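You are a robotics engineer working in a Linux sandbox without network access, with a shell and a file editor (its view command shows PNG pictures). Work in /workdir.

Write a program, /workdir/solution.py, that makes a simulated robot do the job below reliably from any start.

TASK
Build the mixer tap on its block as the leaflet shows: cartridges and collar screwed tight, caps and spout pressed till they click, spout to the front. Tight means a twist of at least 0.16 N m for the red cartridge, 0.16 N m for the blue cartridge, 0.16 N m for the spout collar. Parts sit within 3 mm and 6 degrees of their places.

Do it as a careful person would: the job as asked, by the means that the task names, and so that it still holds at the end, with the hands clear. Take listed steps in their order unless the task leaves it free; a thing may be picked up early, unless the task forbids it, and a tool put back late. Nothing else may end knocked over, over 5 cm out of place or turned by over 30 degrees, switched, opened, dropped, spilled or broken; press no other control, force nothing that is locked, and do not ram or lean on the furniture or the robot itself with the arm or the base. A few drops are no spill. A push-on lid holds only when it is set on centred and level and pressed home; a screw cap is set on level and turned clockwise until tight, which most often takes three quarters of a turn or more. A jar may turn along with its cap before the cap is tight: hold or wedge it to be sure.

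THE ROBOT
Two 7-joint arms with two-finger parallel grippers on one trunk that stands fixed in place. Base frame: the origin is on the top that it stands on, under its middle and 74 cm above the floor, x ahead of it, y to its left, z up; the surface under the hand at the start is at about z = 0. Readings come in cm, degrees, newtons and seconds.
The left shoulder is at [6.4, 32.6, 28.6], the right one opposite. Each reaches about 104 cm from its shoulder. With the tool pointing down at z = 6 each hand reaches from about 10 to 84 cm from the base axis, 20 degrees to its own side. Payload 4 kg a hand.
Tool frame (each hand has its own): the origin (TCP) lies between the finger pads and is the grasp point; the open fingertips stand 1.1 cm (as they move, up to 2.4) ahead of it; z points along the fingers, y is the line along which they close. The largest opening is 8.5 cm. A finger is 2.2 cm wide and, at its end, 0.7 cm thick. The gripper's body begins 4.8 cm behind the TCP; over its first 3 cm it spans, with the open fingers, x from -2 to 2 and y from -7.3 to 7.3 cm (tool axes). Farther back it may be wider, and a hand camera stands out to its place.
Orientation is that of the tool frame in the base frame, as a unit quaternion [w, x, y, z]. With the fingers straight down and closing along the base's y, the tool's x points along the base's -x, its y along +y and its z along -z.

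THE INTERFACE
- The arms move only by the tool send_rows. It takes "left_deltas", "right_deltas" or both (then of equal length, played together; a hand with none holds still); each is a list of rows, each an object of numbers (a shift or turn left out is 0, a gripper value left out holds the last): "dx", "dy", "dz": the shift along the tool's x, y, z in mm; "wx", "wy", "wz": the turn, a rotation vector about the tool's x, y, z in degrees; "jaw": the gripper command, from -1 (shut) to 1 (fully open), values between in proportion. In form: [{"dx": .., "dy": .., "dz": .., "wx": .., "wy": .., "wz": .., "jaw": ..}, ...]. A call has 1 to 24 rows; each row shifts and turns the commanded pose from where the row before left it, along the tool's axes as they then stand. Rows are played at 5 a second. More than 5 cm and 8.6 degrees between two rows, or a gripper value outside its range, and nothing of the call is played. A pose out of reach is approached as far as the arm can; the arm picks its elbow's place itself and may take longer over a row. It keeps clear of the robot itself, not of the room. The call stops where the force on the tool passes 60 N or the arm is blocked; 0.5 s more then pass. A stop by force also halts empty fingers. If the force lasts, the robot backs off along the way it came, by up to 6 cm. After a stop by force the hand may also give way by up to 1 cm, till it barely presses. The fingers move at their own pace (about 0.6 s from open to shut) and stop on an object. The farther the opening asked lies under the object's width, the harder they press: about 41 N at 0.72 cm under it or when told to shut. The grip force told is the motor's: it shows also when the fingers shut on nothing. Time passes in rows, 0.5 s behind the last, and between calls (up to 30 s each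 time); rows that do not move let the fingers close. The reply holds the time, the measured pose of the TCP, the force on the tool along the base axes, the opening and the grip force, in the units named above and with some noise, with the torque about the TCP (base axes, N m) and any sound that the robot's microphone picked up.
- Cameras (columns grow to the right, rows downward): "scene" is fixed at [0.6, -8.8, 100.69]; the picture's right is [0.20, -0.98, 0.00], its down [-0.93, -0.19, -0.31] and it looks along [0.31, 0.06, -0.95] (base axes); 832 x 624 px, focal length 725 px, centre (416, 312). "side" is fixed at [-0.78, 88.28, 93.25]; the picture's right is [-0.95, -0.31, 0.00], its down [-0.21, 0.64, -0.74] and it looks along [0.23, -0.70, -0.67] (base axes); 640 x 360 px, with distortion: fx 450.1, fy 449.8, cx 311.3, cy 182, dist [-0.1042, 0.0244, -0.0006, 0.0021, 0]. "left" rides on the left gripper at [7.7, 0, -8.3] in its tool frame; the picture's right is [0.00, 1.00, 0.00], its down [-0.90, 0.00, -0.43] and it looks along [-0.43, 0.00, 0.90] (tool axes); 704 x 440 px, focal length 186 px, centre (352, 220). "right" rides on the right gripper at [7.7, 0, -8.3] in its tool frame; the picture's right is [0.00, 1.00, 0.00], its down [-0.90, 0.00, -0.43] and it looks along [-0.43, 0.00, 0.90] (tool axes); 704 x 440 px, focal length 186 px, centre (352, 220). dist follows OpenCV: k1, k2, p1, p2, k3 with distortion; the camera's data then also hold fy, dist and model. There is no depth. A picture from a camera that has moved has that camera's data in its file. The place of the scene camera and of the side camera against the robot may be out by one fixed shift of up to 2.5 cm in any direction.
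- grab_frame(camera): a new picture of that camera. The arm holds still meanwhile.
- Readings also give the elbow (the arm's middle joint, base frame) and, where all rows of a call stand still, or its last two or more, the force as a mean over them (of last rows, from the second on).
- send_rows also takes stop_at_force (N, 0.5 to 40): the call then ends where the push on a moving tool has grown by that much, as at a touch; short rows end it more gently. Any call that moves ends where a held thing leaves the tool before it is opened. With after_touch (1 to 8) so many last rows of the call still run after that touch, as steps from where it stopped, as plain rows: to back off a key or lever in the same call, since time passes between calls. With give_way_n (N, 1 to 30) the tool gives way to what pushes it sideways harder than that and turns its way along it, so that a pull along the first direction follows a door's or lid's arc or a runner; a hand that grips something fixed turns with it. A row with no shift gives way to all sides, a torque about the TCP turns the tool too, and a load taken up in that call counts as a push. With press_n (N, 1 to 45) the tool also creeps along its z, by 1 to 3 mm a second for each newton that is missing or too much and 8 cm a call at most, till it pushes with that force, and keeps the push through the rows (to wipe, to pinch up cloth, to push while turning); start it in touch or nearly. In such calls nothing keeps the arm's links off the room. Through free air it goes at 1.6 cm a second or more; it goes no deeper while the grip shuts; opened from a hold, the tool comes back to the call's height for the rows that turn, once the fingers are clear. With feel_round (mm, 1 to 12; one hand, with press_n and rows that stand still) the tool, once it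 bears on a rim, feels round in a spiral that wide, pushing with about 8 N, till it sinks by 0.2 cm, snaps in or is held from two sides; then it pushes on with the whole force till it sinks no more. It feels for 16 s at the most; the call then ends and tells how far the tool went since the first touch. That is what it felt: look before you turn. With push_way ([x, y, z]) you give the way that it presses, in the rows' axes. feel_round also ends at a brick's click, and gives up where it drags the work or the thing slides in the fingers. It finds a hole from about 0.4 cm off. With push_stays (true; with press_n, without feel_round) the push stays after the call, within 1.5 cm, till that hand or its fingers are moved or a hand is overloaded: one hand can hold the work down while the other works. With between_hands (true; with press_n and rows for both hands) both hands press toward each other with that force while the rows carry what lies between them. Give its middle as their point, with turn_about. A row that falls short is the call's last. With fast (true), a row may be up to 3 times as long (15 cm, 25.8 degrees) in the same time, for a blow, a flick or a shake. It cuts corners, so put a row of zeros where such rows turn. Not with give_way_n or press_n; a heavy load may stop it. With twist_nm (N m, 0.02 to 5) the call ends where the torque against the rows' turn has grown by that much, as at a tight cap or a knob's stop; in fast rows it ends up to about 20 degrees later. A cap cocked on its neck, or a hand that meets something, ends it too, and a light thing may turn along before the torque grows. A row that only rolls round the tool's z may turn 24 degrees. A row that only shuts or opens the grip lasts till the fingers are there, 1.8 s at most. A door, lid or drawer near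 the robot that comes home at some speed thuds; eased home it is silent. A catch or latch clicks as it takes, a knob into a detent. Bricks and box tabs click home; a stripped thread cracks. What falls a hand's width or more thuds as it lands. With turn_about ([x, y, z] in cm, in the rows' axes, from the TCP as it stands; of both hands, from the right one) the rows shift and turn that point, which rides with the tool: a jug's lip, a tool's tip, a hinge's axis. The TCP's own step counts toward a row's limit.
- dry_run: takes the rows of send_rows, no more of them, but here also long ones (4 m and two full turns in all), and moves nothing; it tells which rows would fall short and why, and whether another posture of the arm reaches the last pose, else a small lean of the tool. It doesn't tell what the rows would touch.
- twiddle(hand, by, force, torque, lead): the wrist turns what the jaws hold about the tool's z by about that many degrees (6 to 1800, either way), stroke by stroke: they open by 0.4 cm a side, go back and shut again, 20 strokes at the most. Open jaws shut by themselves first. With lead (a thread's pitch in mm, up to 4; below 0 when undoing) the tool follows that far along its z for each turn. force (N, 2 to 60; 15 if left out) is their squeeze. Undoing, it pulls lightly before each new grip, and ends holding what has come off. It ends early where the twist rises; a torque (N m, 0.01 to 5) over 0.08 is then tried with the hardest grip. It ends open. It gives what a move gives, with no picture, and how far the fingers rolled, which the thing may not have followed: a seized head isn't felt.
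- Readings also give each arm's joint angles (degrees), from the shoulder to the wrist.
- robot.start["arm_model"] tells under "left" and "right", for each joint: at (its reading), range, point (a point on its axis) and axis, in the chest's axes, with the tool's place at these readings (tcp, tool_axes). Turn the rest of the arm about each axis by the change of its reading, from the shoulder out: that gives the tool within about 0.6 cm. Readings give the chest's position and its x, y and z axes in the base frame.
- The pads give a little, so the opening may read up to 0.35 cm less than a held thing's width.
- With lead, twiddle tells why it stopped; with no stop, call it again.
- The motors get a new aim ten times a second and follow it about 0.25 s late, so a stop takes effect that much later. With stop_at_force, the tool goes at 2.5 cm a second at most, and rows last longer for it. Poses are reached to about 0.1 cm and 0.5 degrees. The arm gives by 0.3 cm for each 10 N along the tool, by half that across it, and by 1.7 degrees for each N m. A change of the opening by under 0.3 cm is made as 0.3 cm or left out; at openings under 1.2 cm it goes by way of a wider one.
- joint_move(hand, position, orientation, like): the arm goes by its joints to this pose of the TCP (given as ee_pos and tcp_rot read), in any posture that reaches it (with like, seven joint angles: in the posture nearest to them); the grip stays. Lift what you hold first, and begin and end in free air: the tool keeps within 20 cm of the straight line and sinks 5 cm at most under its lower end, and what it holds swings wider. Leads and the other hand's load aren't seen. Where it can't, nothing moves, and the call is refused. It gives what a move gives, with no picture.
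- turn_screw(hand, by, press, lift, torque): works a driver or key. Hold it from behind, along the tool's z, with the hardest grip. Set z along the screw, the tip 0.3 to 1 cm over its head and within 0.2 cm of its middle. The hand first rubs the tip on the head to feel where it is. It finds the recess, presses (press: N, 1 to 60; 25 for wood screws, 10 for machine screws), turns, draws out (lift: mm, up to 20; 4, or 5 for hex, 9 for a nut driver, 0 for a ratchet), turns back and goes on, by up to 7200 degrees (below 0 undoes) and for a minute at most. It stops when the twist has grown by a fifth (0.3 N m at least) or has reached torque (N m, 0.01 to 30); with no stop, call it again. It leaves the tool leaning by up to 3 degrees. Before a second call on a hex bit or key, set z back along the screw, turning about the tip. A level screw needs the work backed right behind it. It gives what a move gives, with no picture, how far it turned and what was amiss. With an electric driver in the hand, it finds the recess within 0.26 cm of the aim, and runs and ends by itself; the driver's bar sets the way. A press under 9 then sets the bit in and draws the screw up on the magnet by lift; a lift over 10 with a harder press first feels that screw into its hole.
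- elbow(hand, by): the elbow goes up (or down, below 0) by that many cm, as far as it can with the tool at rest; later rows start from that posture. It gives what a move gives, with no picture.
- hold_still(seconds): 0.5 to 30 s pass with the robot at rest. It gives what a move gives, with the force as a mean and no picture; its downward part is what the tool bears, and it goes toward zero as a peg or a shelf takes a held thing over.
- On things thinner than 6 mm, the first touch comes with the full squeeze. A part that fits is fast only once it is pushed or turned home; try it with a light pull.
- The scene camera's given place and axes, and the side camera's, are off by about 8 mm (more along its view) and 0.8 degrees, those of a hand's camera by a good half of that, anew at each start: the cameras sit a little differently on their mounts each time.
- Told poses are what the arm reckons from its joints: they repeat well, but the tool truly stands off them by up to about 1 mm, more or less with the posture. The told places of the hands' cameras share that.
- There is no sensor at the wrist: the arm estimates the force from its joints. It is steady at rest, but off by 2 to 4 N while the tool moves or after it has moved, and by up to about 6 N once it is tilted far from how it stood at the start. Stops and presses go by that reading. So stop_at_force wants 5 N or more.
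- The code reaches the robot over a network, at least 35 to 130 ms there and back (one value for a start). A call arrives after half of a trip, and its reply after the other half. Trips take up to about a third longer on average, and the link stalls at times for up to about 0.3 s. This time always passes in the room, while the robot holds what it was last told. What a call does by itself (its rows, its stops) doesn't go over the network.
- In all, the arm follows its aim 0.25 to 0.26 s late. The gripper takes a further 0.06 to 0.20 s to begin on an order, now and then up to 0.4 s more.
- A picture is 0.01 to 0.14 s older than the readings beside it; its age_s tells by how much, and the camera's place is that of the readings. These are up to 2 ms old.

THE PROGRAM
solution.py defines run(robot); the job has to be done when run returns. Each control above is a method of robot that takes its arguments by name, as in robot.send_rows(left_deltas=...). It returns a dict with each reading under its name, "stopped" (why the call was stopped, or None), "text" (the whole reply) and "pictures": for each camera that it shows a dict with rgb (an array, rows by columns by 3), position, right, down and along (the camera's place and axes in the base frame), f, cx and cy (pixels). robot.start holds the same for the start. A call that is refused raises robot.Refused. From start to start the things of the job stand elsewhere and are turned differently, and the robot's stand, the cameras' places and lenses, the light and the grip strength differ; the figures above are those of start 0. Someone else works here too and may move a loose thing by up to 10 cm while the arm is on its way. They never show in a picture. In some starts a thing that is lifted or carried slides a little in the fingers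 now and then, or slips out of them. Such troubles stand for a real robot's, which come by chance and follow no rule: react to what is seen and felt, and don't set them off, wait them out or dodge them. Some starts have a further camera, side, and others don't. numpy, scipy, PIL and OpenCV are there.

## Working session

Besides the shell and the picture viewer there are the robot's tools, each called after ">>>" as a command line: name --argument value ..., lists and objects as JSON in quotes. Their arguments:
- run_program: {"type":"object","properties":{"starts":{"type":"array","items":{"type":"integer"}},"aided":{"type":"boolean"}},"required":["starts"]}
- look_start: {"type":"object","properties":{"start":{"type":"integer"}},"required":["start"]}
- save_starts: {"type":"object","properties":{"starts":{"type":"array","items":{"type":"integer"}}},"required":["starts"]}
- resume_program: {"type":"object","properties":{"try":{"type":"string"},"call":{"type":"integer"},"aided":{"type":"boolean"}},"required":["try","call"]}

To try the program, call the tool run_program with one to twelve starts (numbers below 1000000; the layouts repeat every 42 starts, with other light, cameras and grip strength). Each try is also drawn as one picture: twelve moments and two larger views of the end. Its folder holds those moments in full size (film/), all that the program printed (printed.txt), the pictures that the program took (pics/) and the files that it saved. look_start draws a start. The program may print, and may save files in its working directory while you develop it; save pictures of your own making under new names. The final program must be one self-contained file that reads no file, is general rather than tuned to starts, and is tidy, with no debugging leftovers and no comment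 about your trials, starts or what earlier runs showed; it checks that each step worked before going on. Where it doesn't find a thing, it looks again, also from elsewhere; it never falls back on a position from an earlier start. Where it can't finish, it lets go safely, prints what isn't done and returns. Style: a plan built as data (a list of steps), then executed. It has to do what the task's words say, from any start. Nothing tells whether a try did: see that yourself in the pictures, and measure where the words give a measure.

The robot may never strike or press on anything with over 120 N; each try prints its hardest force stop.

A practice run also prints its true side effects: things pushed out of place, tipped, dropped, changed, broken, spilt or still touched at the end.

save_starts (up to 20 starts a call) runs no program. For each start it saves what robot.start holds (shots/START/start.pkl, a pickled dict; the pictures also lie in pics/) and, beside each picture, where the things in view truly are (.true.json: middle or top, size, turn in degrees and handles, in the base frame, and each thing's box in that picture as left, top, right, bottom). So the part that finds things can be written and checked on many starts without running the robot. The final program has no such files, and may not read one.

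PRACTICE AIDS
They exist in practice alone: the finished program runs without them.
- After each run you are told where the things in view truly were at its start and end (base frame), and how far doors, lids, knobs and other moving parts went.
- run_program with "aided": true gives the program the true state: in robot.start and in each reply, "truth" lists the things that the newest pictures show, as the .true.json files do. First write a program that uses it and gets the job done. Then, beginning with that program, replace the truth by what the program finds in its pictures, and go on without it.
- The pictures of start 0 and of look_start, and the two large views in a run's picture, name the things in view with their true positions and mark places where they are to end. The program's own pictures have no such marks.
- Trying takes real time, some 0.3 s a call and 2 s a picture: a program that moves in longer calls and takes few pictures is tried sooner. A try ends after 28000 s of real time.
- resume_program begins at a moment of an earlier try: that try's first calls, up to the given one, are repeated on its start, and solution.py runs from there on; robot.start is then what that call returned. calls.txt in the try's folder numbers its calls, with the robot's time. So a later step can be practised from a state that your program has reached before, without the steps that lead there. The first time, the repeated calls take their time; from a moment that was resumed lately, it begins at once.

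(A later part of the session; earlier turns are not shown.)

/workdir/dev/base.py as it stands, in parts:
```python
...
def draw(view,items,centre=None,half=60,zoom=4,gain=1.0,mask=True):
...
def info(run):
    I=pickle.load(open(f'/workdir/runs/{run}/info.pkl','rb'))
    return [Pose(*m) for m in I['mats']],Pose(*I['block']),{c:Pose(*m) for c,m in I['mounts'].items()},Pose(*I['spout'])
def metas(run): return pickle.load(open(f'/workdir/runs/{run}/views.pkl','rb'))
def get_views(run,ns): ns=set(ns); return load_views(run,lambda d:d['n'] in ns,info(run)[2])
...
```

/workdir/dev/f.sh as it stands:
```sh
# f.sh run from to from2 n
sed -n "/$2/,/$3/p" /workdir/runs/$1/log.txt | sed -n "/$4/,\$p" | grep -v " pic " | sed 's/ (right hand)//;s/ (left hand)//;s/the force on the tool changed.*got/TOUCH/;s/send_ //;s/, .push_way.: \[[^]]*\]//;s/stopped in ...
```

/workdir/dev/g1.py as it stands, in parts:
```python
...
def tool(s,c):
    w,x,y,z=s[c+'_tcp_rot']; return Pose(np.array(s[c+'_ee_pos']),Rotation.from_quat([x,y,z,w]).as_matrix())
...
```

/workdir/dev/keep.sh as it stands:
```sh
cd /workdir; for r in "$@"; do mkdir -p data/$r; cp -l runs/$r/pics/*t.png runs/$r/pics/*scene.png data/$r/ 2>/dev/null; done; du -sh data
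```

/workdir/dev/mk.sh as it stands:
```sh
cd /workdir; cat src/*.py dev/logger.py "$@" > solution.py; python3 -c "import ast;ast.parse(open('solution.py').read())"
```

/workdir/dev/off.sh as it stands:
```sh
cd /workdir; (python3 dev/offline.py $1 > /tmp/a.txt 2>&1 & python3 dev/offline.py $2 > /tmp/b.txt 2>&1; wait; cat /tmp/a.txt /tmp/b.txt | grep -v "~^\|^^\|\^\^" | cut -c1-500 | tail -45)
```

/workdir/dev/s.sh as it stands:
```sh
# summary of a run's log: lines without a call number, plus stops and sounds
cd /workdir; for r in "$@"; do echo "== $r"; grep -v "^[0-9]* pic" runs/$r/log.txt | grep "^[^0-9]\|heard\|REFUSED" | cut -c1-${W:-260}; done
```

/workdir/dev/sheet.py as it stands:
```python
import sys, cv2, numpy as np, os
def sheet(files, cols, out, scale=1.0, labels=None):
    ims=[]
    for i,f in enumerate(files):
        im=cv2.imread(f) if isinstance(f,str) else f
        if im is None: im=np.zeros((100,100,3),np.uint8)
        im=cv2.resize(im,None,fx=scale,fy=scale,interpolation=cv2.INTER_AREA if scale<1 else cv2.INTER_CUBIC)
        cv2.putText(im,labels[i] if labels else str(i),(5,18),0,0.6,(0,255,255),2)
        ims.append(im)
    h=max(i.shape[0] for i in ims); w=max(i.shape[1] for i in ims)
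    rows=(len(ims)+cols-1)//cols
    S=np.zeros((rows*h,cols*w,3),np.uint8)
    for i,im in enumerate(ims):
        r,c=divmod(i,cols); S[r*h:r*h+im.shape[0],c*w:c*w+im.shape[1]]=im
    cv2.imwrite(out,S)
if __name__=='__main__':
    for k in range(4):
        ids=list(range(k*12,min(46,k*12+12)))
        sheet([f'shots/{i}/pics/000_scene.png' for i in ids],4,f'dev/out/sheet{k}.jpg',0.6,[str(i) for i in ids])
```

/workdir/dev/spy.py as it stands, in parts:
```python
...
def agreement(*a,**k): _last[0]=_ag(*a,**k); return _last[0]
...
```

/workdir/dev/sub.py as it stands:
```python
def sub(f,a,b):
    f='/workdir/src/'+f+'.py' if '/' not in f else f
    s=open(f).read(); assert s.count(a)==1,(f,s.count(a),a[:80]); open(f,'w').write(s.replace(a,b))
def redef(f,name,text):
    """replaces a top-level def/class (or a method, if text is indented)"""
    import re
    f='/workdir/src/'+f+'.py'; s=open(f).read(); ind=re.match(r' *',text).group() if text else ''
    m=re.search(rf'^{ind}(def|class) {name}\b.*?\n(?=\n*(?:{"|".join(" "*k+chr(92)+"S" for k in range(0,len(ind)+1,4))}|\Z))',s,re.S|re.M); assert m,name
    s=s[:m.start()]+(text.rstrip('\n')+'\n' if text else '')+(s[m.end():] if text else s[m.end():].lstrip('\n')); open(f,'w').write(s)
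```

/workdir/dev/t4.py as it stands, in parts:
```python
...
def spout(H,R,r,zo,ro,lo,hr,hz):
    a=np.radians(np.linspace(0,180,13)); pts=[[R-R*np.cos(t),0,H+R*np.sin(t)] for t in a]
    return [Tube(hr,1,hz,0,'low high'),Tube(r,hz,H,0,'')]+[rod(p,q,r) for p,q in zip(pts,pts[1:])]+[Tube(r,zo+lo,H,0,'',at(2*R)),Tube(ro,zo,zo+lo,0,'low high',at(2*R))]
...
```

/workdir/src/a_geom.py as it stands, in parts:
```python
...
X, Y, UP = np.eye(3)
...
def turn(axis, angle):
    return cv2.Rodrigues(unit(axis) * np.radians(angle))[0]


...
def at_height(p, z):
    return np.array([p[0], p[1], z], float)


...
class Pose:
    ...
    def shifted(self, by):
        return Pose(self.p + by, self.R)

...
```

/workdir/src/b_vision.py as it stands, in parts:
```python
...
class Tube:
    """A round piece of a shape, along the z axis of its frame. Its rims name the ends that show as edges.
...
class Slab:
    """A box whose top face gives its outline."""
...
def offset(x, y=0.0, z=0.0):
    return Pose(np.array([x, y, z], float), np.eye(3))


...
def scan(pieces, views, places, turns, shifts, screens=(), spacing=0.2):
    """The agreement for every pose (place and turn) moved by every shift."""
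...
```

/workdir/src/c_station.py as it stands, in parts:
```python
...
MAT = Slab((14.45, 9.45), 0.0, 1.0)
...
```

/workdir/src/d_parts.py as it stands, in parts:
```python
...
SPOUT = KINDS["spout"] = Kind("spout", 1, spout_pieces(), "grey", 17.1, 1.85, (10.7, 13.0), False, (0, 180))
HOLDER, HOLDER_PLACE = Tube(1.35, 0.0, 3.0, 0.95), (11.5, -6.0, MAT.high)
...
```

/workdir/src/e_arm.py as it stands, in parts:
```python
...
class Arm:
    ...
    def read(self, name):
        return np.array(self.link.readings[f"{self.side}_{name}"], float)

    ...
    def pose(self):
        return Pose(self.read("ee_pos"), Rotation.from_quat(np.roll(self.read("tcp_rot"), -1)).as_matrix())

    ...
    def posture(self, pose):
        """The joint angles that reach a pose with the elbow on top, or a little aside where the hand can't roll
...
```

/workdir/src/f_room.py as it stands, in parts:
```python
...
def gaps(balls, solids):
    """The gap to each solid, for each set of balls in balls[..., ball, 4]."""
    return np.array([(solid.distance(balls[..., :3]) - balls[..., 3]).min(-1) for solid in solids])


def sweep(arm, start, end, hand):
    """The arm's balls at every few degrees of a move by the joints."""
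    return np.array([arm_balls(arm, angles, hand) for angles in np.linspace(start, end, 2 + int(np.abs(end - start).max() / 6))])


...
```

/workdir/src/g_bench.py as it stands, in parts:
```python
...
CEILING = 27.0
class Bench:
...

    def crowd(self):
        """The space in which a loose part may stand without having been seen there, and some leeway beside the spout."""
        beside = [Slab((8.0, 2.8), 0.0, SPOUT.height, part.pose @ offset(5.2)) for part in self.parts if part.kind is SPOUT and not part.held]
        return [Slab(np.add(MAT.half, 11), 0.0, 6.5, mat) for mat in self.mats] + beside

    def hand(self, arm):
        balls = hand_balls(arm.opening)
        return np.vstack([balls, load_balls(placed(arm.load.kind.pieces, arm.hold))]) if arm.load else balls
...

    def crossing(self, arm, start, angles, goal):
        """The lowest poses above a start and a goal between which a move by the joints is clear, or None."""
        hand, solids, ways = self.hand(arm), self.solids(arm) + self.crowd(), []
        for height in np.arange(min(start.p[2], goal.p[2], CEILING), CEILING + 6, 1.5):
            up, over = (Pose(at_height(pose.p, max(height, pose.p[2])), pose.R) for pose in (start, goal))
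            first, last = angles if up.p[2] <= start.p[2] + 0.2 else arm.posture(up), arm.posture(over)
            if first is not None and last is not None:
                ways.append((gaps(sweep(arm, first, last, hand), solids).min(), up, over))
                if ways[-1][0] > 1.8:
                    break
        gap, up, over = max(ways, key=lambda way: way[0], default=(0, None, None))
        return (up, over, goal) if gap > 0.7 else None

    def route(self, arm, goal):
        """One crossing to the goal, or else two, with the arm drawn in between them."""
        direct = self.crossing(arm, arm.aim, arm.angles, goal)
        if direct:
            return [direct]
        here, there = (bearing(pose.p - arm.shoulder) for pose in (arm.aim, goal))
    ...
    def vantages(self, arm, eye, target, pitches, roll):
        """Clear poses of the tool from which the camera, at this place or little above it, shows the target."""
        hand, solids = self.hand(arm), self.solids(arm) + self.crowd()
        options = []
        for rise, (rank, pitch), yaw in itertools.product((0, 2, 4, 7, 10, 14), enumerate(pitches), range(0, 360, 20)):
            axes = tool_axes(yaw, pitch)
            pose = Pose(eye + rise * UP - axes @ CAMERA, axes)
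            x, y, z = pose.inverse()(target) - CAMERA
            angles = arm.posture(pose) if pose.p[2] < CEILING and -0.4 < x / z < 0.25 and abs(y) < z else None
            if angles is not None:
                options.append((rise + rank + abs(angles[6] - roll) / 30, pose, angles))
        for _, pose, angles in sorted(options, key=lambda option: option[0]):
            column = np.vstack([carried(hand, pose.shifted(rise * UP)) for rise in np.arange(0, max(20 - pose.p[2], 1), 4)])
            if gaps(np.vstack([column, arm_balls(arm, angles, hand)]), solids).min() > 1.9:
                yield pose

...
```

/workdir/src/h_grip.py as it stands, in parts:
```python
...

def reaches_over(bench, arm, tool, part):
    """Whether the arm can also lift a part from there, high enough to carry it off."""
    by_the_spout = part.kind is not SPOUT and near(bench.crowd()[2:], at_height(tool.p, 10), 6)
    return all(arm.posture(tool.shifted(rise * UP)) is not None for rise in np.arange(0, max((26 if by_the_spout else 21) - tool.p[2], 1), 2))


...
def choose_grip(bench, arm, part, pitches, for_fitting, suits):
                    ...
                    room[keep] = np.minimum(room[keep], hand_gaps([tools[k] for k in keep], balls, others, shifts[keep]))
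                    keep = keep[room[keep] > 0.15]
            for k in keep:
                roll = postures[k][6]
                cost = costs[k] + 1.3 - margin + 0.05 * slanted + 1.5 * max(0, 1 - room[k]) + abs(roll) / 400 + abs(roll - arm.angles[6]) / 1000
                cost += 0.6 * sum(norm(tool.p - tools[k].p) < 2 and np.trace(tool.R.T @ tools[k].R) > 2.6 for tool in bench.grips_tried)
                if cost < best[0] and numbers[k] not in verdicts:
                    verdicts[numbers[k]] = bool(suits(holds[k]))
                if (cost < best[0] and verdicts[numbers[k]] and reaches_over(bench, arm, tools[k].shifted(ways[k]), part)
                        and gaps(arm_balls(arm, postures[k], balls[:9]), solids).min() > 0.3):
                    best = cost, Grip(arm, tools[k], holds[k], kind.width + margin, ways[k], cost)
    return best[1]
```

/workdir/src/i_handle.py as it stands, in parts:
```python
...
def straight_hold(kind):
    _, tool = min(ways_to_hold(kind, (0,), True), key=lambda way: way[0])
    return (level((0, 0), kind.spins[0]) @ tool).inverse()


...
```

```bash
cd /workdir && python3 - <<'E'
exec(open('dev/sub.py').read())
redef('h_grip','reaches_over','''def reaches_over(arm, tool):
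    """Whether the arm can also rise from there, high enough to carry a part off."""
    return all(arm.posture(tool.shifted(rise * UP)) is not None for rise in np.arange(0, max(21 - tool.p[2], 1), 2))
''')
sub('h_grip',"reaches_over(bench, arm, tools[k].shifted(ways[k]), part)","reaches_over(arm, tools[k].shifted(ways[k]))")
sub('i_handle',"reaches_over(bench, arm, tool, part)","reaches_over(arm, tool)")
redef('g_bench','crossing','''    def crossing(self, arm, start, angles, goal):
        """The lowest poses above a start and a goal between which a move by the joints is clear, or None.
        Only its ends may lie in the leeway beside the spout."""
        hand, solids, ways = self.hand(arm), self.solids(arm) + self.crowd(), []
        for height in np.arange(min(start.p[2], goal.p[2], CEILING), CEILING + 6, 1.5):
            up, over = (Pose(at_height(pose.p, max(height, pose.p[2])), pose.R) for pose in (start, goal))
            first, last = angles if up.p[2] <= start.p[2] + 0.2 else arm.posture(up), arm.posture(over)
            if first is not None and last is not None:
                balls = sweep(arm, first, last, hand)
                steps = np.arange(len(balls))
                allowed = np.maximum(2.5 - 0.7 * np.minimum(steps, steps[::-1]), 0) * (height > 19)
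                beside = [(room + allowed).min() for room in gaps(balls, self.leeway())]
                ways.append((min([gaps(balls, solids).min(), *beside]), up, over))
                if ways[-1][0] > 1.8:
                    break
        gap, up, over = max(ways, key=lambda way: way[0], default=(0, None, None))
        return (up, over, goal) if gap > 0.7 else None
''')
redef('g_bench','crowd','''    def crowd(self):
        """The space in which a loose part may stand without having been seen there."""
        return [Slab(np.add(MAT.half, 11), 0.0, 6.5, mat) for mat in self.mats]

    def leeway(self):
        return [Slab((8.0, 2.8), 0.0, SPOUT.height, part.pose @ offset(5.2)) for part in self.parts if part.kind is SPOUT and not part.held]
''')
sub('g_bench',"""        hand, solids = self.hand(arm), self.solids(arm) + self.crowd()
        options""","""        hand, solids = self.hand(arm), self.solids(arm) + self.crowd() + self.leeway()
        options""")
E
sh dev/off.sh "38 3" "35 6"; sh dev/mk.sh dev/spy.py
```

```text
38 | 2 | 21s | 438 | sea cap sea*
3 | 1 | 18s | 394 | car* sea* | spout: 2 views
35 | 1 | 20s | 449 | shr* shr* han* sea* bus* | spout: 2 views
6 | 2 | 35s | 546 | fil* sea* car* car* shr han cap cap | cross handle: 1 views | blue index cap: 1 views
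```

>>> run_program --starts '[3,40]' --aided true

```text
start 3: the program ran to its end; ended at 858 s after 473 calls; force stops 0; side effects: none; picture: runs/024_start3/film.png
truly, at the start (base frame, cm): mixer body middle [33.0, -32.0, 3.6], turned -133.0 degrees; inlet filter middle [16.7, -16.5, 1.6], turned 72.0 degrees; valve seal middle [16.6, 3.2, 0.5], turned -53.0 degrees; chrome shroud middle [19.5, -6.1, 3.8], turned 126.0 degrees; cross handle middle [31.6, -4.8, 1.9], turned -51.0 degrees; inlet filter middle [62.6, -51.1, 1.6], turned 107.0 degrees; valve seal middle [64.6, -47.4, 1.5], turned 142.0 degrees; chrome shroud middle [50.0, -57.3, 3.8], turned 106.0 degrees; cross handle middle [68.9, -40.9, 1.9], turned -127.0 degrees; spout seal middle [25.4, 9.8, 1.0], turned -128.0 degrees; spout bush middle [23.0, 2.3, 1.8], turned 166.0 degrees; red cartridge middle [27.9, -11.1, 2.5], turned 110.0 degrees; red index cap middle [13.1, -6.6, 1.7], turned 129.0 degrees; blue cartridge middle [54.5, -48.7, 4.0], turned 122.0 degrees; blue index cap middle [53.9, -62.0, 1.7], turned 122.0 degrees; spout collar middle [30.9, 6.4, 2.0], turned 129.0 degrees
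truly, at the end (base frame, cm): mixer body middle [33.0, -32.0, 3.6], turned -133.0 degrees; inlet filter middle [26.9, -38.7, 4.6], turned -9.0 degrees; valve seal middle [27.0, -38.6, 7.6], turned -146.0 degrees; chrome shroud middle [19.5, -6.1, 3.8], turned 126.0 degrees; cross handle middle [31.6, -4.8, 1.9], turned -51.0 degrees; inlet filter middle [39.2, -25.4, 4.6], turned 129.0 degrees; valve seal middle [39.2, -25.4, 5.7], turned 174.0 degrees; chrome shroud middle [50.0, -57.3, 3.8], turned 106.0 degrees; cross handle middle [68.9, -40.9, 1.9], turned -127.0 degrees; spout seal middle [25.4, 9.8, 1.0], turned -128.0 degrees; spout bush middle [23.0, 2.3, 1.8], turned 166.0 degrees; red cartridge middle [27.9, -11.1, 2.5], turned 110.0 degrees; red index cap middle [13.1, -6.6, 1.7], turned 129.0 degrees; blue cartridge middle [54.5, -48.7, 4.0], turned 122.0 degrees; blue index cap middle [53.9, -62.0, 1.7], turned 122.0 degrees; spout collar middle [30.9, 6.4, 2.0], turned 129.0 degrees
inlet filter (red socket): the inlet filter is not where it was seen; trying again
valve seal (blue socket): the valve seal does not show in the socket; trying again
valve seal (blue socket): the mats can't be viewed; trying again
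Stopped: no valve seal is to be seen. Not done: valve seal (blue socket); red cartridge (red socket); blue cartridge (blue socket); chrome shroud (red socket); chrome shroud (blue socket); cross handle (red socket); cross handle (blue socket); red index cap (red socket); blue index cap (blue socket); spout seal (spout socket); spout bush (spout socket); spout collar (spout socket); spout (spout socket)

start 40: the program ran to its end; ended at 1765 s after 917 calls; force stops 0; side effects: none; picture: runs/024_start40/film.png
truly, at the start (base frame, cm): mixer body middle [30.4, -15.4, 3.6], turned -153.0 degrees; inlet filter middle [37.0, 16.2, 1.6], turned -62.0 degrees; valve seal middle [16.5, 14.9, 0.9], turned -84.0 degrees; chrome shroud middle [26.4, 20.4, 3.8], turned 90.0 degrees; cross handle middle [34.8, 24.7, 1.9], turned 127.0 degrees; inlet filter middle [52.3, -38.0, 1.6], turned 69.0 degrees; valve seal middle [52.7, -28.2, 0.9], turned 135.0 degrees; chrome shroud middle [25.7, -38.6, 3.8], turned 41.0 degrees; cross handle middle [45.8, -32.1, 1.9], turned -78.0 degrees; spout seal middle [44.5, 8.7, 0.5], turned -3.0 degrees; spout bush middle [39.6, 8.6, 1.3], turned -66.0 degrees; red cartridge middle [29.0, 12.4, 4.0], turned 97.0 degrees; red index cap middle [20.3, 22.4, 1.7], turned 97.0 degrees; blue cartridge middle [34.6, -35.3, 4.0], turned 97.0 degrees; blue index cap middle [26.4, -46.5, 1.7], turned -152.0 degrees; spout collar middle [42.2, 24.0, 2.0], turned 97.0 degrees
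truly, at the end (base frame, cm): mixer body middle [30.4, -15.4, 3.6], turned -153.0 degrees; inlet filter middle [38.4, -11.4, 4.6], turned -72.0 degrees; valve seal middle [22.4, -19.4, 5.7], turned -19.0 degrees; chrome shroud middle [38.5, -11.4, 6.8], turned 67.0 degrees; cross handle middle [22.3, -19.4, 10.5], turned 27.0 degrees; inlet filter middle [22.4, -19.3, 4.6], turned 20.0 degrees; chrome shroud middle [22.3, -19.4, 6.8], turned -152.0 degrees; cross handle middle [38.4, -11.4, 10.5], turned -63.0 degrees; spout seal middle [30.4, -15.4, 4.5], turned -43.0 degrees; spout bush middle [30.4, -15.4, 5.8], turned 142.0 degrees; red cartridge middle [38.4, -11.4, 9.3], turned 158.0 degrees; red index cap middle [38.4, -11.4, 12.1], turned 49.0 degrees; blue cartridge middle [22.3, -19.4, 9.3], turned 13.0 degrees; blue index cap middle [22.3, -19.4, 12.1], turned -75.0 degrees; spout collar middle [30.4, -15.4, 6.4], turned -146.0 degrees; swan-neck spout middle [45.5, -45.5, 9.6], turned -84.0 degrees
blue cartridge (blue socket): the blue cartridge can't be brought over its place; trying again
spout (spout socket): the spout has slid in the fingers; trying again
spout (spout socket): the spout has slid in the fingers; trying again
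spout (spout socket): the spout has slid in the fingers; trying again
spout (spout socket): the spout has slid in the fingers; trying again
spout (spout socket): the spout is not where it was seen; trying again
Stopped: the spout is not where it was seen. Not done: spout (spout socket)
```

```bash
cd /workdir; sh dev/keep.sh 024_start3 024_start40; W=200 sh dev/s.sh 024_start3 | head -70
```

```text
958M	data
== 024_start3
stock 62 13s fil1.3 sea1.3 shr1.7 han1.3 fil1.7 sea1.5 shr1.9 han0.9 sea*1.5 bus1.9 car*1.8 cap1.3 car2.2 cap1.6 col1.7 blots 0
SURVEYED spout [ 73.35 -50.61   1.  ] 2.25 -180 16s
STEP inlet filter red t 115.1 cpu 30
stock 68 1s fil1.5 sea1.5 car2.2 blots 0
take inlet filter right [ 62.66 -51.09   1.53] tilt 0 tool 10 hold [0.14 0.   3.08] cost 1.4 | true [62.6, -51.1, 1.6] tilt 0 yaw 107.0 z [1.0, 2.2]
  sighted [-0.42 -0.75] 0.06
TROUBLE in take : the inlet filter is not where it was seen
STEP inlet filter red t 150.0 cpu 32
stock 85 1s sea1.4 car1.9 blots 0
LOOK AROUND [ 62.66 -51.09   1.53]
stock 95 3s fil1.5 sea1.4 shr2.0 han1.1 car2.2 cap1.8 blots 0
stock 101 1s fil1.7 shr2.0 car2.2 MISS(blue index cap t0) blots 0
take inlet filter right [ 53.27 -53.12   1.53] tilt 0 tool 0 hold [0.   0.   2.89] cost 0.3 | true [53.2, -53.1, 1.6] tilt 0 yaw 105.0 z [1.0, 2.2]
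  sighted [-0.06  0.02] 0.57
  true in hand (array([-0.05, -0.03, -0.08]), 1)
  in hand [ 0.06 -0.01 -0.  ] agree 0.32
  lined up; spins 36
  lowered to 6.87 asked 6.82
  in bore True 0.44
  FITTED inlet filter [39.2, -25.4, 4.6] tilt 0 yaw 129.0 z [4.0, 5.2] socket [ 39.17 -25.4 ]
STEP inlet filter blue t 222.7 cpu 40
stock 134 1s fil1.4 blots 0
take inlet filter right [ 16.79 -16.45   1.53] tilt 0 tool 10 hold [ 0.49 -0.    2.88] cost 0.8 | true [16.7, -16.5, 1.6] tilt 0 yaw 72.0 z [1.0, 2.2]
  sighted [-0.   -0.01] 0.53
  true in hand (array([-0.04, -0.02, -0.13]), 0)
  in hand [-0.04 -0.    0.  ] agree 0.46
  lined up; spins 19
  lowered to 6.88 asked 6.92
  in bore True 0.51
  FITTED inlet filter [26.9, -38.7, 4.6] tilt 0 yaw -9.0 z [4.0, 5.2] socket [ 26.97 -38.63]
STEP valve seal red t 271.7 cpu 42
stock 171 1s sea1.5 han1.1 OFF(e1.03 tilt 22/0) blots 2
take valve seal right [ 64.61 -47.39   1.5 ] tilt 0 tool 0 hold [0.   0.   2.79] cost 0.3 | true [64.6, -47.4, 1.5] tilt 0 yaw 142.0 z [1.0, 2.0]
  sighted [-0.02  0.01] 0.63
  true in hand (array([ 0.09, -0.05, -0.03]), 0)
  in hand [ 0.03 -0.   -0.  ] agree 0.4
  lined up; spins 36
  lowered to 6.87 asked 6.9
  in bore True 0.5
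  FITTED valve seal [39.2, -25.4, 5.7] tilt 0 yaw 174.0 z [5.2, 6.2] socket [ 39.16 -25.41]
STEP valve seal blue t 323.1 cpu 45
stock 205 1s sea1.5 bus2.1 blots 2
take valve seal right [16.65  3.26  0.5 ] tilt 0 tool 0 hold [0.   0.   2.79] cost 0.2 | true [16.6, 3.2, 0.5] tilt 0 yaw -53.0 z [0.0, 1.0]
  sighted [ 0.03 -0.  ] 0.57
  true in hand (array([ 0.04, -0.02, -0.01]), 0)
  in hand [-0.07  0.    0.  ] agree 0.31
  socket True [ 0.02 -0.04] 0.67
  lined up; spins 36
  lowered to 7.03 asked 6.96
  in bore False 0.17
LOOK AROUND [ 26.97 -38.68   5.2 ]
stock 234 1s MISS(valve seal t2) blots 2
TROUBLE in drop_in : the valve seal does not show in the socket
STEP valve seal blue t 378.1 cpu 48
stock 240 1s han1.4 blots 1
stock 246 2s han1.2 blots 0
RESURVEY 1
stock 278 3s shr1.3 han1.3 shr1.5 han1.3 sea*1.9 bus1.9 car*1.5 cap1.8 car1.4 cap1.8 col1.7 blots 5
SURVEYED spout [ 73.29 -50.56   1.  ] 1.65 -180 7s
stock 286 1s blots 4
stock 286 0s blots 3
stock 286 0s han1.3 blots 2
stock 286 0s MISS(inlet filter t0) shr1.5 car1.4 MISS(inlet filter t0) blots 1
stock 286 0s car*1.5 blots 0
RESURVEY 2
TROUBLE in survey : the mats can't be viewed
STEP valve seal blue t 547.9 cpu 107
RESURVEY 1
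stock 339 3s shr1.7 han1.6 shr1.9 han1.3 sea*2.0 bus2.0 car*1.6 cap2.0 car1.2 cap1.8 col1.5 EXTRA(valve seal 0.8 [7. 3. 1.]) blots 7
```

```bash
cd /workdir && W=190 sh dev/s.sh 024_start40 | grep -v "^  lined up\|^  sighted\|true in hand" | head -150
```

```text
== 024_start40
stock 69 12s fil1.5 sea*0.7 OFF(e0.95 tilt 86/90) shr1.7 han1.4 fil1.3 sea*1.1 shr1.7 han1.1 sea2.1 bus*1.3 car2.4 cap2.1 car2.3 cap1.4 col1.7 blots 0
SURVEYED spout [ 50.78 -45.01   1.  ] 1.66 -180 15s
STEP inlet filter red t 123.8 cpu 18
stock 76 2s fil1.6 han1.4 bus*0.9 OFF(e1.08 tilt 49/34) car2.1 blots 0
take inlet filter left [37.   16.25  1.53] tilt 0 tool 0 hold [0.   0.   2.89] cost 0.1 | true [37.0, 16.2, 1.6] tilt 0 yaw -62.0 z [1.0, 2.2]
  in hand [-0.05  0.   -0.  ] agree 0.32
  lowered to 6.86 asked 6.9
  in bore True 0.49
  FITTED inlet filter [38.4, -11.4, 4.6] tilt 0 yaw -72.0 z [4.0, 5.2] socket [ 38.42 -11.33]
STEP inlet filter blue t 184.0 cpu 22
stock 115 2s fil1.4 han1.0 blots 0
take inlet filter right [ 52.24 -37.96   1.53] tilt 0 tool 0 hold [0.65 0.   2.89] cost 0.8 | true [52.3, -38.0, 1.6] tilt 0 yaw 69.0 z [1.0, 2.2]
  in hand [ 0.05 -0.    0.  ] agree 0.34
  lowered to 6.9 asked 6.86
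  in bore True 0.46
  FITTED inlet filter [22.4, -19.3, 4.6] tilt 0 yaw 20.0 z [4.0, 5.2] socket [ 22.3  -19.42]
STEP valve seal red t 236.0 cpu 26
stock 150 1s sea*1.1 han1.4 blots 0
REARRANGE valve seal
take valve seal right [ 52.64 -28.23   0.94] tilt 90 tool 30 hold [-0.58  0.    2.46] cost 2.3 | true [52.7, -28.2, 0.9] tilt 90 yaw 135.0 z [-0.4, 2.3]
SET DOWN valve seal
stock 182 2s sea*1.6 blots 1
take valve seal left [31.32  1.65  0.5 ] tilt 0 tool 0 hold [0.   0.   2.79] cost 0.0 | true [31.3, 1.6, 0.5] tilt 180 yaw -138.0 z [0.0, 1.0]
  in hand [-0.04 -0.    0.  ] agree 0.4
  lowered to 6.98 asked 6.94
  in bore True 0.52
  FITTED valve seal [38.4, -11.4, 5.7] tilt 180 yaw -141.0 z [5.2, 6.2] socket [ 38.41 -11.31]
STEP valve seal blue t 335.4 cpu 35
stock 214 1s sea*1.1 cap1.8 blots 1
REARRANGE valve seal
take valve seal right [16.49 14.9   0.94] tilt 90 tool 30 hold [-0.58  0.    2.46] cost 2.3 | true [16.5, 14.9, 0.9] tilt 90 yaw -84.0 z [-0.2, 2.1]
SET DOWN valve seal
stock 245 1s sea1.5 blots 1
take valve seal right [26.31 -0.92  0.5 ] tilt 0 tool 0 hold [-0.65 -0.    2.79] cost 0.8 | true [26.4, -0.9, 0.5] tilt 0 yaw 3.0 z [0.0, 1.0]
  in hand [-0.04 -0.    0.  ] agree 0.44
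  lowered to 7.0 asked 6.98
  in bore True 0.47
  FITTED valve seal [22.4, -19.4, 5.7] tilt 0 yaw -18.0 z [5.2, 6.2] socket [ 22.28 -19.42]
STEP red cartridge red t 438.8 cpu 42
stock 276 1s shr1.7 car2.4 blots 0
take red cartridge left [29.01 12.39  3.95] tilt 0 tool 0 hold [0.   0.   3.47] cost 0.2 | true [29.0, 12.4, 4.0] tilt 0 yaw 97.0 z [1.0, 6.9]
  in hand [ 0.01 -0.    0.  ] agree 0.38
  lowered to 6.75 asked 6.35
  pressed top True
  FITTED red cartridge [38.4, -11.4, 9.3] tilt 0 yaw 158.0 z [6.3, 12.2] socket [ 38.43 -11.33]
STEP blue cartridge blue t 606.1 cpu 45
stock 337 1s car2.3 blots 0
take blue cartridge right [ 34.56 -35.32   3.95] tilt 0 tool 0 hold [-0.35  0.    3.67] cost 0.8 | true [34.6, -35.3, 4.0] tilt 0 yaw 97.0 z [1.0, 6.9]
TROUBLE in line_up : the blue cartridge can't be brought over its place
STEP blue cartridge blue t 634.8 cpu 47
SET DOWN blue cartridge
stock 361 1s car2.3 blots 0
take blue cartridge left [31.77  1.67  2.95] tilt 0 tool 0 hold [0.   0.   3.47] cost 0.2 | true [31.7, 1.7, 3.0] tilt 0 yaw -83.0 z [0.0, 5.9]
  in hand [ 0.03  0.03 -0.  ] agree 0.42
  socket True [-0.04  0.03] 0.64
  lowered to 6.77 asked 6.35
  pressed top True
  FITTED blue cartridge [22.3, -19.4, 9.3] tilt 0 yaw 13.0 z [6.3, 12.2] socket [ 22.31 -19.39]
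STEP chrome shroud red t 829.6 cpu 51
stock 420 1s shr2.1 cap1.9 blots 0
take chrome shroud left [26.42 20.43  3.8 ] tilt 0 tool 0 hold [0.   0.   4.86] cost 0.0 | true [26.4, 20.4, 3.8] tilt 0 yaw 90.0 z [1.0, 6.6]
  in hand [ 0.01  0.01 -0.  ] agree 0.48
  lowered to 4.04 asked 3.95
  pressed top True
  FITTED chrome shroud [38.5, -11.4, 6.8] tilt 0 yaw 67.0 z [4.0, 9.6] socket [ 38.39 -11.31]
STEP chrome shroud blue t 878.7 cpu 53
stock 453 3s shr1.3 OFF(e0.47 tilt 10/0) cap1.5 EXTRA(spout bush 1.0 [ 22. -31.   2.]) blots 0
REARRANGE chrome shroud
take chrome shroud right [ 25.69 -38.56   3.8 ] tilt 0 tool 10 hold [ 0.67 -0.    4.67] cost 0.4 | true [25.7, -38.6, 3.8] tilt 0 yaw 42.0 z [1.0, 6.6]
SET DOWN chrome shroud
stock 477 1s shr2.2 blots 0
take chrome shroud left [31.74  1.72  2.8 ] tilt 0 tool 0 hold [0.   0.   4.86] cost 0.0 | true [31.7, 1.7, 2.8] tilt 0 yaw -129.0 z [0.0, 5.6]
  in hand [-0.05 -0.01  0.  ] agree 0.49
  lowered to 4.07 asked 3.95
  pressed top True
  FITTED chrome shroud [22.3, -19.4, 6.8] tilt 0 yaw -152.0 z [4.0, 9.6] socket [ 22.31 -19.39]
STEP cross handle red t 981.5 cpu 61
stock 511 1s han1.3 blots 0
take cross handle right [ 45.75 -32.1    1.9 ] tilt 0 tool 0 hold [0.   0.   2.59] cost 0.2 | true [45.8, -32.1, 1.9] tilt 0 yaw -77.0 z [1.0, 2.8]
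  in hand [0.02 0.   0.  ] agree 0.25
  lowered to 9.6 asked 9.55
  pressed top True
  FITTED cross handle [38.5, -11.4, 10.5] tilt 0 yaw -63.0 z [9.6, 11.4] socket [ 38.38 -11.38]
STEP cross handle blue t 1031.4 cpu 64
stock 541 1s han1.5 col1.4 blots 0
take cross handle left [34.79 24.77  1.9 ] tilt 0 tool 0 hold [0.   0.   2.59] cost 0.1 | true [34.8, 24.7, 1.9] tilt 0 yaw 127.0 z [1.0, 2.8]
  in hand [-0.07  0.02  0.  ] agree 0.42
  lowered to 9.61 asked 9.55
  pressed top True
  FITTED cross handle [22.3, -19.4, 10.5] tilt 0 yaw 27.0 z [9.6, 11.4] socket [ 22.31 -19.39]
STEP red index cap red t 1078.0 cpu 67
stock 572 1s cap2.1 blots 0
take red index cap right [20.25 22.39  1.65] tilt 0 tool 0 hold [0.   0.   2.73] cost 0.1 | true [20.3, 22.4, 1.7] tilt 0 yaw 97.0 z [1.0, 2.3]
  in hand [-0. -0. -0.] agree 0.37
  lowered to 11.55 asked 11.4
598 r send_ {'press_n': 28, 'push_way': [-0.00127340022849238, -0.0025248108141065558, 0.999996001883113]} t 1137.5 [38.29, -11.43, 15.07] F [-4.7, -6.5, 29.1] Tz -0.01 o 1.25 2  heard: snap
  pressed top True
  FITTED red index cap [38.4, -11.3, 12.1] tilt 0 yaw 49.0 z [11.5, 12.8] socket [ 38.38 -11.38]
STEP blue index cap blue t 1138.8 cpu 70
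stock 606 1s cap1.8 blots 0
take blue index cap right [ 26.4  -46.52   1.65] tilt 0 tool 0 hold [0.   0.   2.73] cost 0.1 | true [26.4, -46.5, 1.7] tilt 0 yaw -152.0 z [1.0, 2.3]
  in hand [-0.02  0.01 -0.  ] agree 0.47
  lowered to 11.57 asked 11.4
622 r send_ {'press_n': 18, 'push_way': [-0.0007895365420498166, 0.0018369217269462823, 0.9999980011733112]} t 1170.8 [22.29, -19.43, 14.13] F [-3.1, -2.4, 18.7] Tz 0.17 o 2.07 29  heard: sn
  FITTED blue index cap [22.3, -19.4, 12.1] tilt 0 yaw -75.0 z [11.5, 12.8] socket [ 22.28 -19.42]
STEP spout seal spout t 1174.8 cpu 72
stock 633 1s sea2.1 bus*1.5 blots 0
take spout seal left [44.53  8.8   0.5 ] tilt 0 tool 0 hold [-0.65 -0.    2.77] cost 1.4 | true [44.5, 8.7, 0.5] tilt 0 yaw -3.0 z [0.0, 1.0]
  in hand [-0.07 -0.    0.  ] agree 0.46
  socket True [0.07 0.06] 0.63
  lowered to 6.4 asked 6.38
  in bore True 0.92
  FITTED spout seal [30.4, -15.4, 4.5] tilt 0 yaw -43.0 z [4.0, 5.0] socket [ 30.42 -15.29]
STEP spout bush spout t 1219.5 cpu 74
stock 666 1s bus*1.6 blots 0
REARRANGE spout bush
take spout bush left [39.66  8.65  1.31] tilt 32 tool 32 hold [0.   0.   2.97] cost 0.3 | true [39.6, 8.6, 1.3] tilt 34 yaw -66.0 z [-0.2, 2.8]
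SET DOWN spout bush
stock 694 0s bus1.8 blots 0
take spout bush left [33.4   3.84  0.8 ] tilt 0 tool 0 hold [0.   0.   3.12] cost 0.2 | true [33.4, 3.8, 0.8] tilt 0 yaw -166.0 z [0.0, 1.6]
  in hand [-0.1 -0.   0. ] agree 0.48
  lowered to 6.36 asked 6.2
  pressed top True
  FITTED spout bush [30.4, -15.4, 5.8] tilt 0 yaw 142.0 z [5.0, 6.6] socket [ 30.4  -15.29]
STEP spout collar spout t 1315.4 cpu 80
stock 730 0s col1.6 blots 0
take spout collar left [42.26 23.99  1.95] tilt 0 tool 0 hold [0.   0.   3.06] cost 0.1 | true [42.2, 24.0, 2.0] tilt 0 yaw 97.0 z [1.0, 2.9]
  in hand [-0.06  0.   -0.  ] agree 0.3
  socket True [ 0.03 -0.23] 0.65
  lowered to 5.83 asked 5.4
  pressed top True
  FITTED spout collar [30.4, -15.4, 6.4] tilt 0 yaw -146.0 z [5.4, 7.3] socket [ 30.43 -15.52]
STEP spout spout t 1482.3 cpu 82
spout [ 50.77 -44.98   1.  ] 0.2 -180.2 1.56
take spout right [ 50.78 -44.96   9.55] tilt 0 tool 0 hold [ 0.    0.   13.14] cost 0.2 | true None
TROUBLE in check_hold : the spout has slid in the fingers
STEP spout spout t 1526.4 cpu 84
SET DOWN spout
  lowered to 1.0 asked 1.0
spout [ 50.76 -44.95   1.  ] 0.1 -180.4 1.46
take spout right [ 50.76 -44.96   9.55] tilt 0 tool 0 hold [ 0.    0.   13.14] cost 0.8 | true None
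TROUBLE in check_hold : the spout has slid in the fingers
STEP spout spout t 1579.4 cpu 86
SET DOWN spout
  lowered to 0.99 asked 1.0
spout [ 50.75 -44.96   1.  ] 0.4 -180.7 1.55
take spout right [ 50.81 -44.99   9.55] tilt 0 tool 0 hold [ 0.    0.   13.14] cost 1.4 | true None
TROUBLE in check_hold : the spout has slid in the fingers
STEP spout spout t 1631.6 cpu 88
```

```bash
cd /workdir && sh dev/f.sh 024_start3 "STEP valve seal blue" "LOOK AROUND" "lined up" 14; sh dev/f.sh 024_start3 "STEP valve seal red" "FITTED" "lined up" 6; sh dev/f.sh 024_start40 "STEP valve seal blue" "FITTED" "lined up" 6;  sh dev/f.sh 024_start40 "STEP valve seal red" "FITTED" "lined up" 6; grep "pic" runs/024_start3/log.txt | grep -A3 "over valve"; grep "over spout " runs/024_start40/log.txt | tail -4
```

```text
  lined up; spins 36
218 r {'saf': 7} [26.98, -38.68, 9.81] F [-1.2, -1.5, 5.6] o 1.76 15 
  lowered to 7.03 asked 6.96
219 r  [26.98, -38.68, 9.81] F [-1.3, -1.4, 5.7] o 1.76 16 
220 r  [26.98, -38.68, 9.81] F [-0.3, -0.9, 1.1] o 2.68 0 
221 r  [27.06, -38.65, 13.59] F [-0.1, -0.9, -0.9] o 2.68 0 
222 r  [27.03, -38.64, 13.57] F [-0.4, -0.9, -0.3] o 1.48 0 
223 r joint  [26.55, -44.59, 9.82] F [0.3, 0.0, 0.3] o 1.48 0 
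225 r joint  [30.06, -47.92, 11.79] F [-0.1, 0.7, 0.4] o 1.48 0 
  in bore False 0.17
LOOK AROUND [ 26.97 -38.68   5.2 ]
STEP valve seal blue cpu 48
235 r joint  [58.07, -49.63, 15.13] F [-1.5, -1.0, 0.9] o 1.48 0 
237 r joint  [67.17, -41.95, 12.15] F [-2.1, -1.6, 1.3] o 1.48 0 

  lined up; spins 36
189 r {'saf': 7} [39.15, -25.45, 9.71] F [0.2, -0.2, 1.6] o 1.72 15 
  lowered to 6.87 asked 6.9
190 r  [39.18, -25.46, 9.76] F [0.6, -0.1, 1.2] o 1.72 15 
191 r  [39.18, -25.46, 9.75] F [0.6, -0.2, 1.3] o 2.76 0 
192 r  [39.2, -25.46, 13.6] F [-0.2, 0.1, -0.9] o 2.76 0 

  lined up; spins 10
259 r {'saf': 7} [22.83, -19.06, 9.76] F [0.4, -0.5, -0.5] o 1.79 10 
  lowered to 7.0 asked 6.98
260 r  [22.83, -19.06, 9.77] F [0.3, -0.3, -0.6] o 1.79 10 
261 r  [22.83, -19.06, 9.76] F [0.3, -0.4, -0.5] o 2.73 0 
262 r  [22.82, -19.0, 13.58] F [-0.4, -0.7, -0.7] o 2.73 0 

  lined up; spins 36
197 l {'saf': 7} [38.46, -11.32, 9.78] F [-2.1, -1.7, 1.4] o 1.79 10 
  lowered to 6.98 asked 6.94
198 l  [38.45, -11.31, 9.75] F [-2.1, -1.6, 1.5] o 1.79 10 
199 l  [38.45, -11.35, 9.77] F [-2.1, -0.5, 2.0] o 1.79 10 
200 l  [38.45, -11.35, 9.76] F [-1.8, -1.9, 1.7] o 2.73 0 

183 pic over valve seal 214_right.png
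195 pic bore valve seal red 227_right.png
197 pic bore valve seal red 229_right.png
198 pic after valve seal 230_right.png
--
216 pic over valve seal 249_right.png
224 pic bore valve seal blue 258_right.png
226 pic bore valve seal blue 260_right.png
228 pic around 27.0 -38.7 262_right.png
803 pic over spout 862_right.png
829 pic over spout 889_right.png
856 pic over spout 916_right.png
881 pic over spout 942_right.png
```

```bash
cd /workdir && W=190 sh dev/s.sh 024_start40 | tail -12; cat > /tmp/q.py <<'E'
exec(open('/workdir/dev/base.py').read())
run='024_start40'
M=metas(run); ns=[d['n'] for d in M if d['tag']=='take spout']; print(ns)
V=get_views(run,[803]); v=V[0]
hold=straight_hold(SPOUT); pose=v.tool@hold; print(hold.p,hold.R)
ims=[draw(v,[(SPOUT.pieces,pose)],None,(230,220),2,1.3)]
print(agreement(SPOUT.pieces,pose,[v]))
places, shifts = pose.p - np.outer(np.arange(-1, 3.5, 0.25), UP), np.outer(np.arange(-1.2, 1.21, 0.04), v.tool.R[:,0])
sc=scan(SPOUT.pieces,[v],places,np.tile(pose.R,(len(places),1,1)),shifts,spacing=0.15); print(sc.max(1),sc.argmax(1))
w=get_views(run,[ns[-1]])[0]; ims.append(draw(w,[(SPOUT.pieces,info(run)[3])],None,(230,220),2,1.3))
sheet(ims,2,'dev/out/a.png')
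E
python3 /tmp/q.py
```

```text
SET DOWN spout
  lowered to 1.03 asked 1.0
spout [ 50.74 -44.87   1.  ] 1.4 -183.3 1.88
take spout right [ 50.53 -44.89   9.55] tilt 1 tool 1 hold [ 0.    0.   13.14] cost 2.1 | true None
  sighted [-0.6  -0.39] 0.34
TROUBLE in take : the spout is not where it was seen
STEP spout spout t 1734.8 cpu 92
spout [ 50.75 -44.89   1.  ] 1.4 -184.4 1.87
take spout right [ 50.55 -44.91   9.55] tilt 1 tool 1 hold [ 0.    0.   13.14] cost 2.1 | true None
  sighted [-0.5  -0.24] 0.39
TROUBLE in take : the spout is not where it was seen
END t 1764.6 cpu 94
[796, 824, 849, 876, 901, 914]
[ 0.    0.   13.14] [[-1.  0.  0.]
 [ 0.  1.  0.]
 [ 0.  0. -1.]]
0.3505195805595279
[0.54 0.52 0.51 0.5  0.49 0.51 0.46 0.45 0.47 0.45 0.45 0.4  0.4  0.39 0.41 0.46 0.48 0.44] [ 0  0  0  0  0  0  0  0 17 14 17  7 13 10 11 11 11  7]
```

View /workdir/dev/out/a.png

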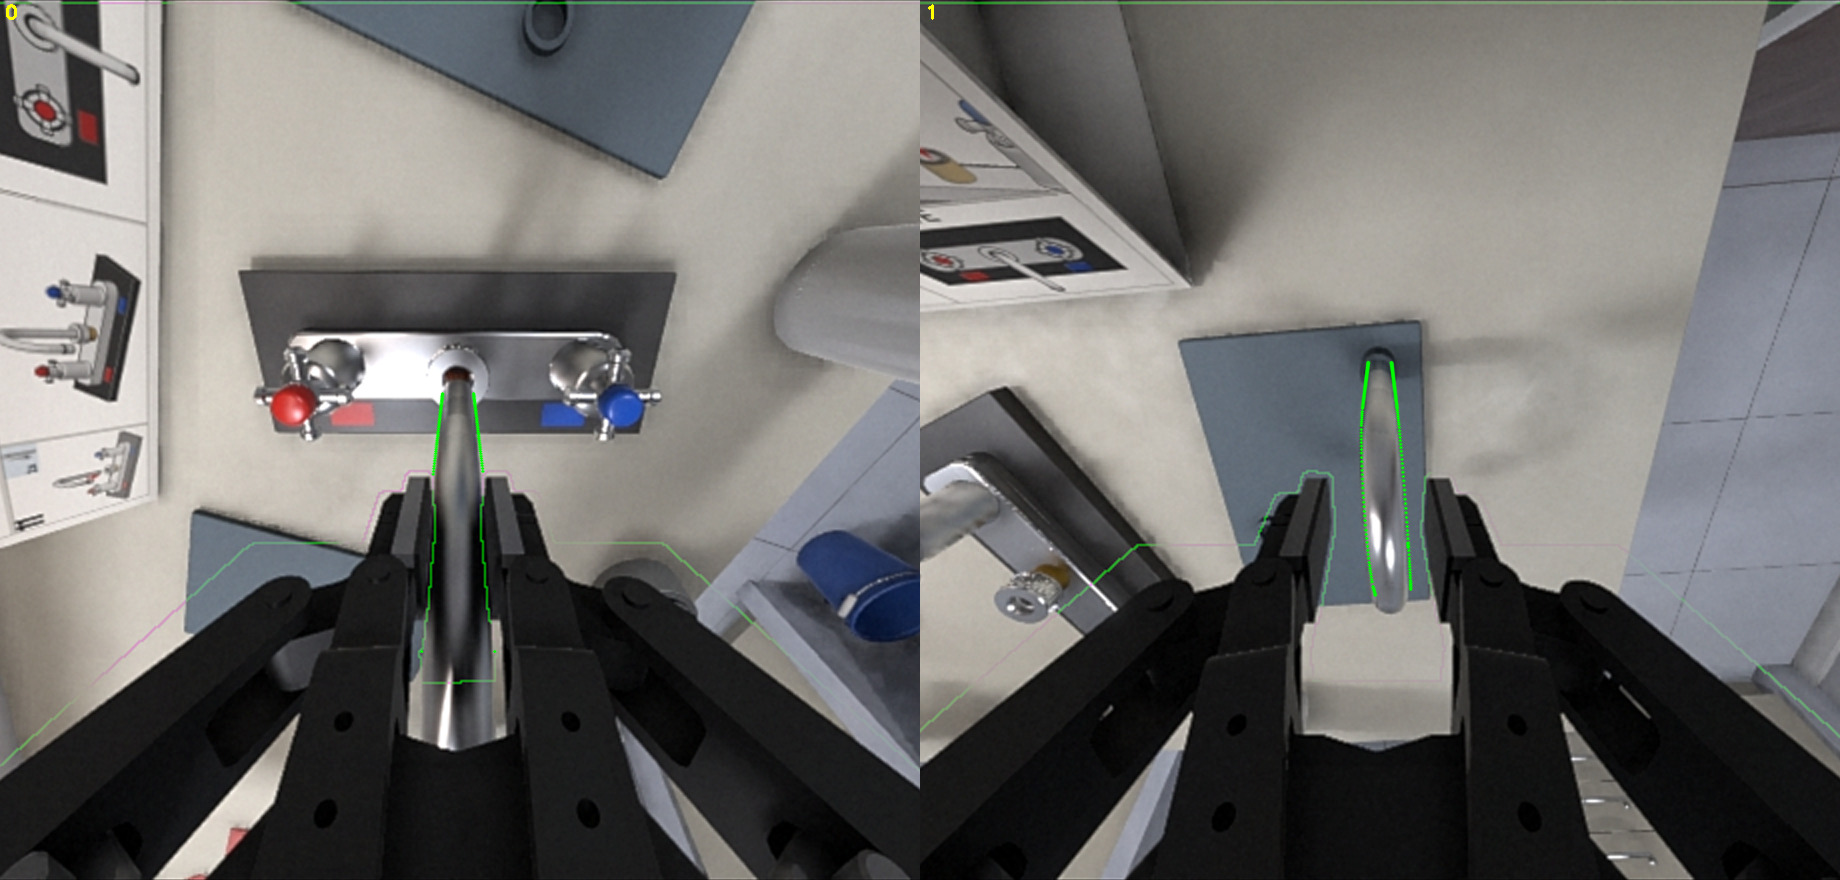

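```bash
cd /workdir && cat > /tmp/q.py <<'E'
exec(open('/workdir/dev/base.py').read())
run='024_start40'
hold=straight_hold(SPOUT); ims=[]
for v in get_views(run,[803,881]):
    pose=v.tool@hold; ims.append(draw(v,[([Tube(.92,0,3,0,'low')],pose)],pose(2*UP),(30,40),7,1.0))
G=[d['n'] for d in metas(run) if d['tag']=='spout'][:3]; mats=info(run)[0]
sp=mats[1]@Pose(np.array(HOLDER_PLACE),turn(UP,180))
for v in get_views(run,G)[::2]: ims.append(draw(v,[],sp([3,0,9]),(70,70),4,1.2))
sheet(ims,4,'dev/out/a.png',0.8)
E
python3 /tmp/q.py
```

```text
(no output)
```

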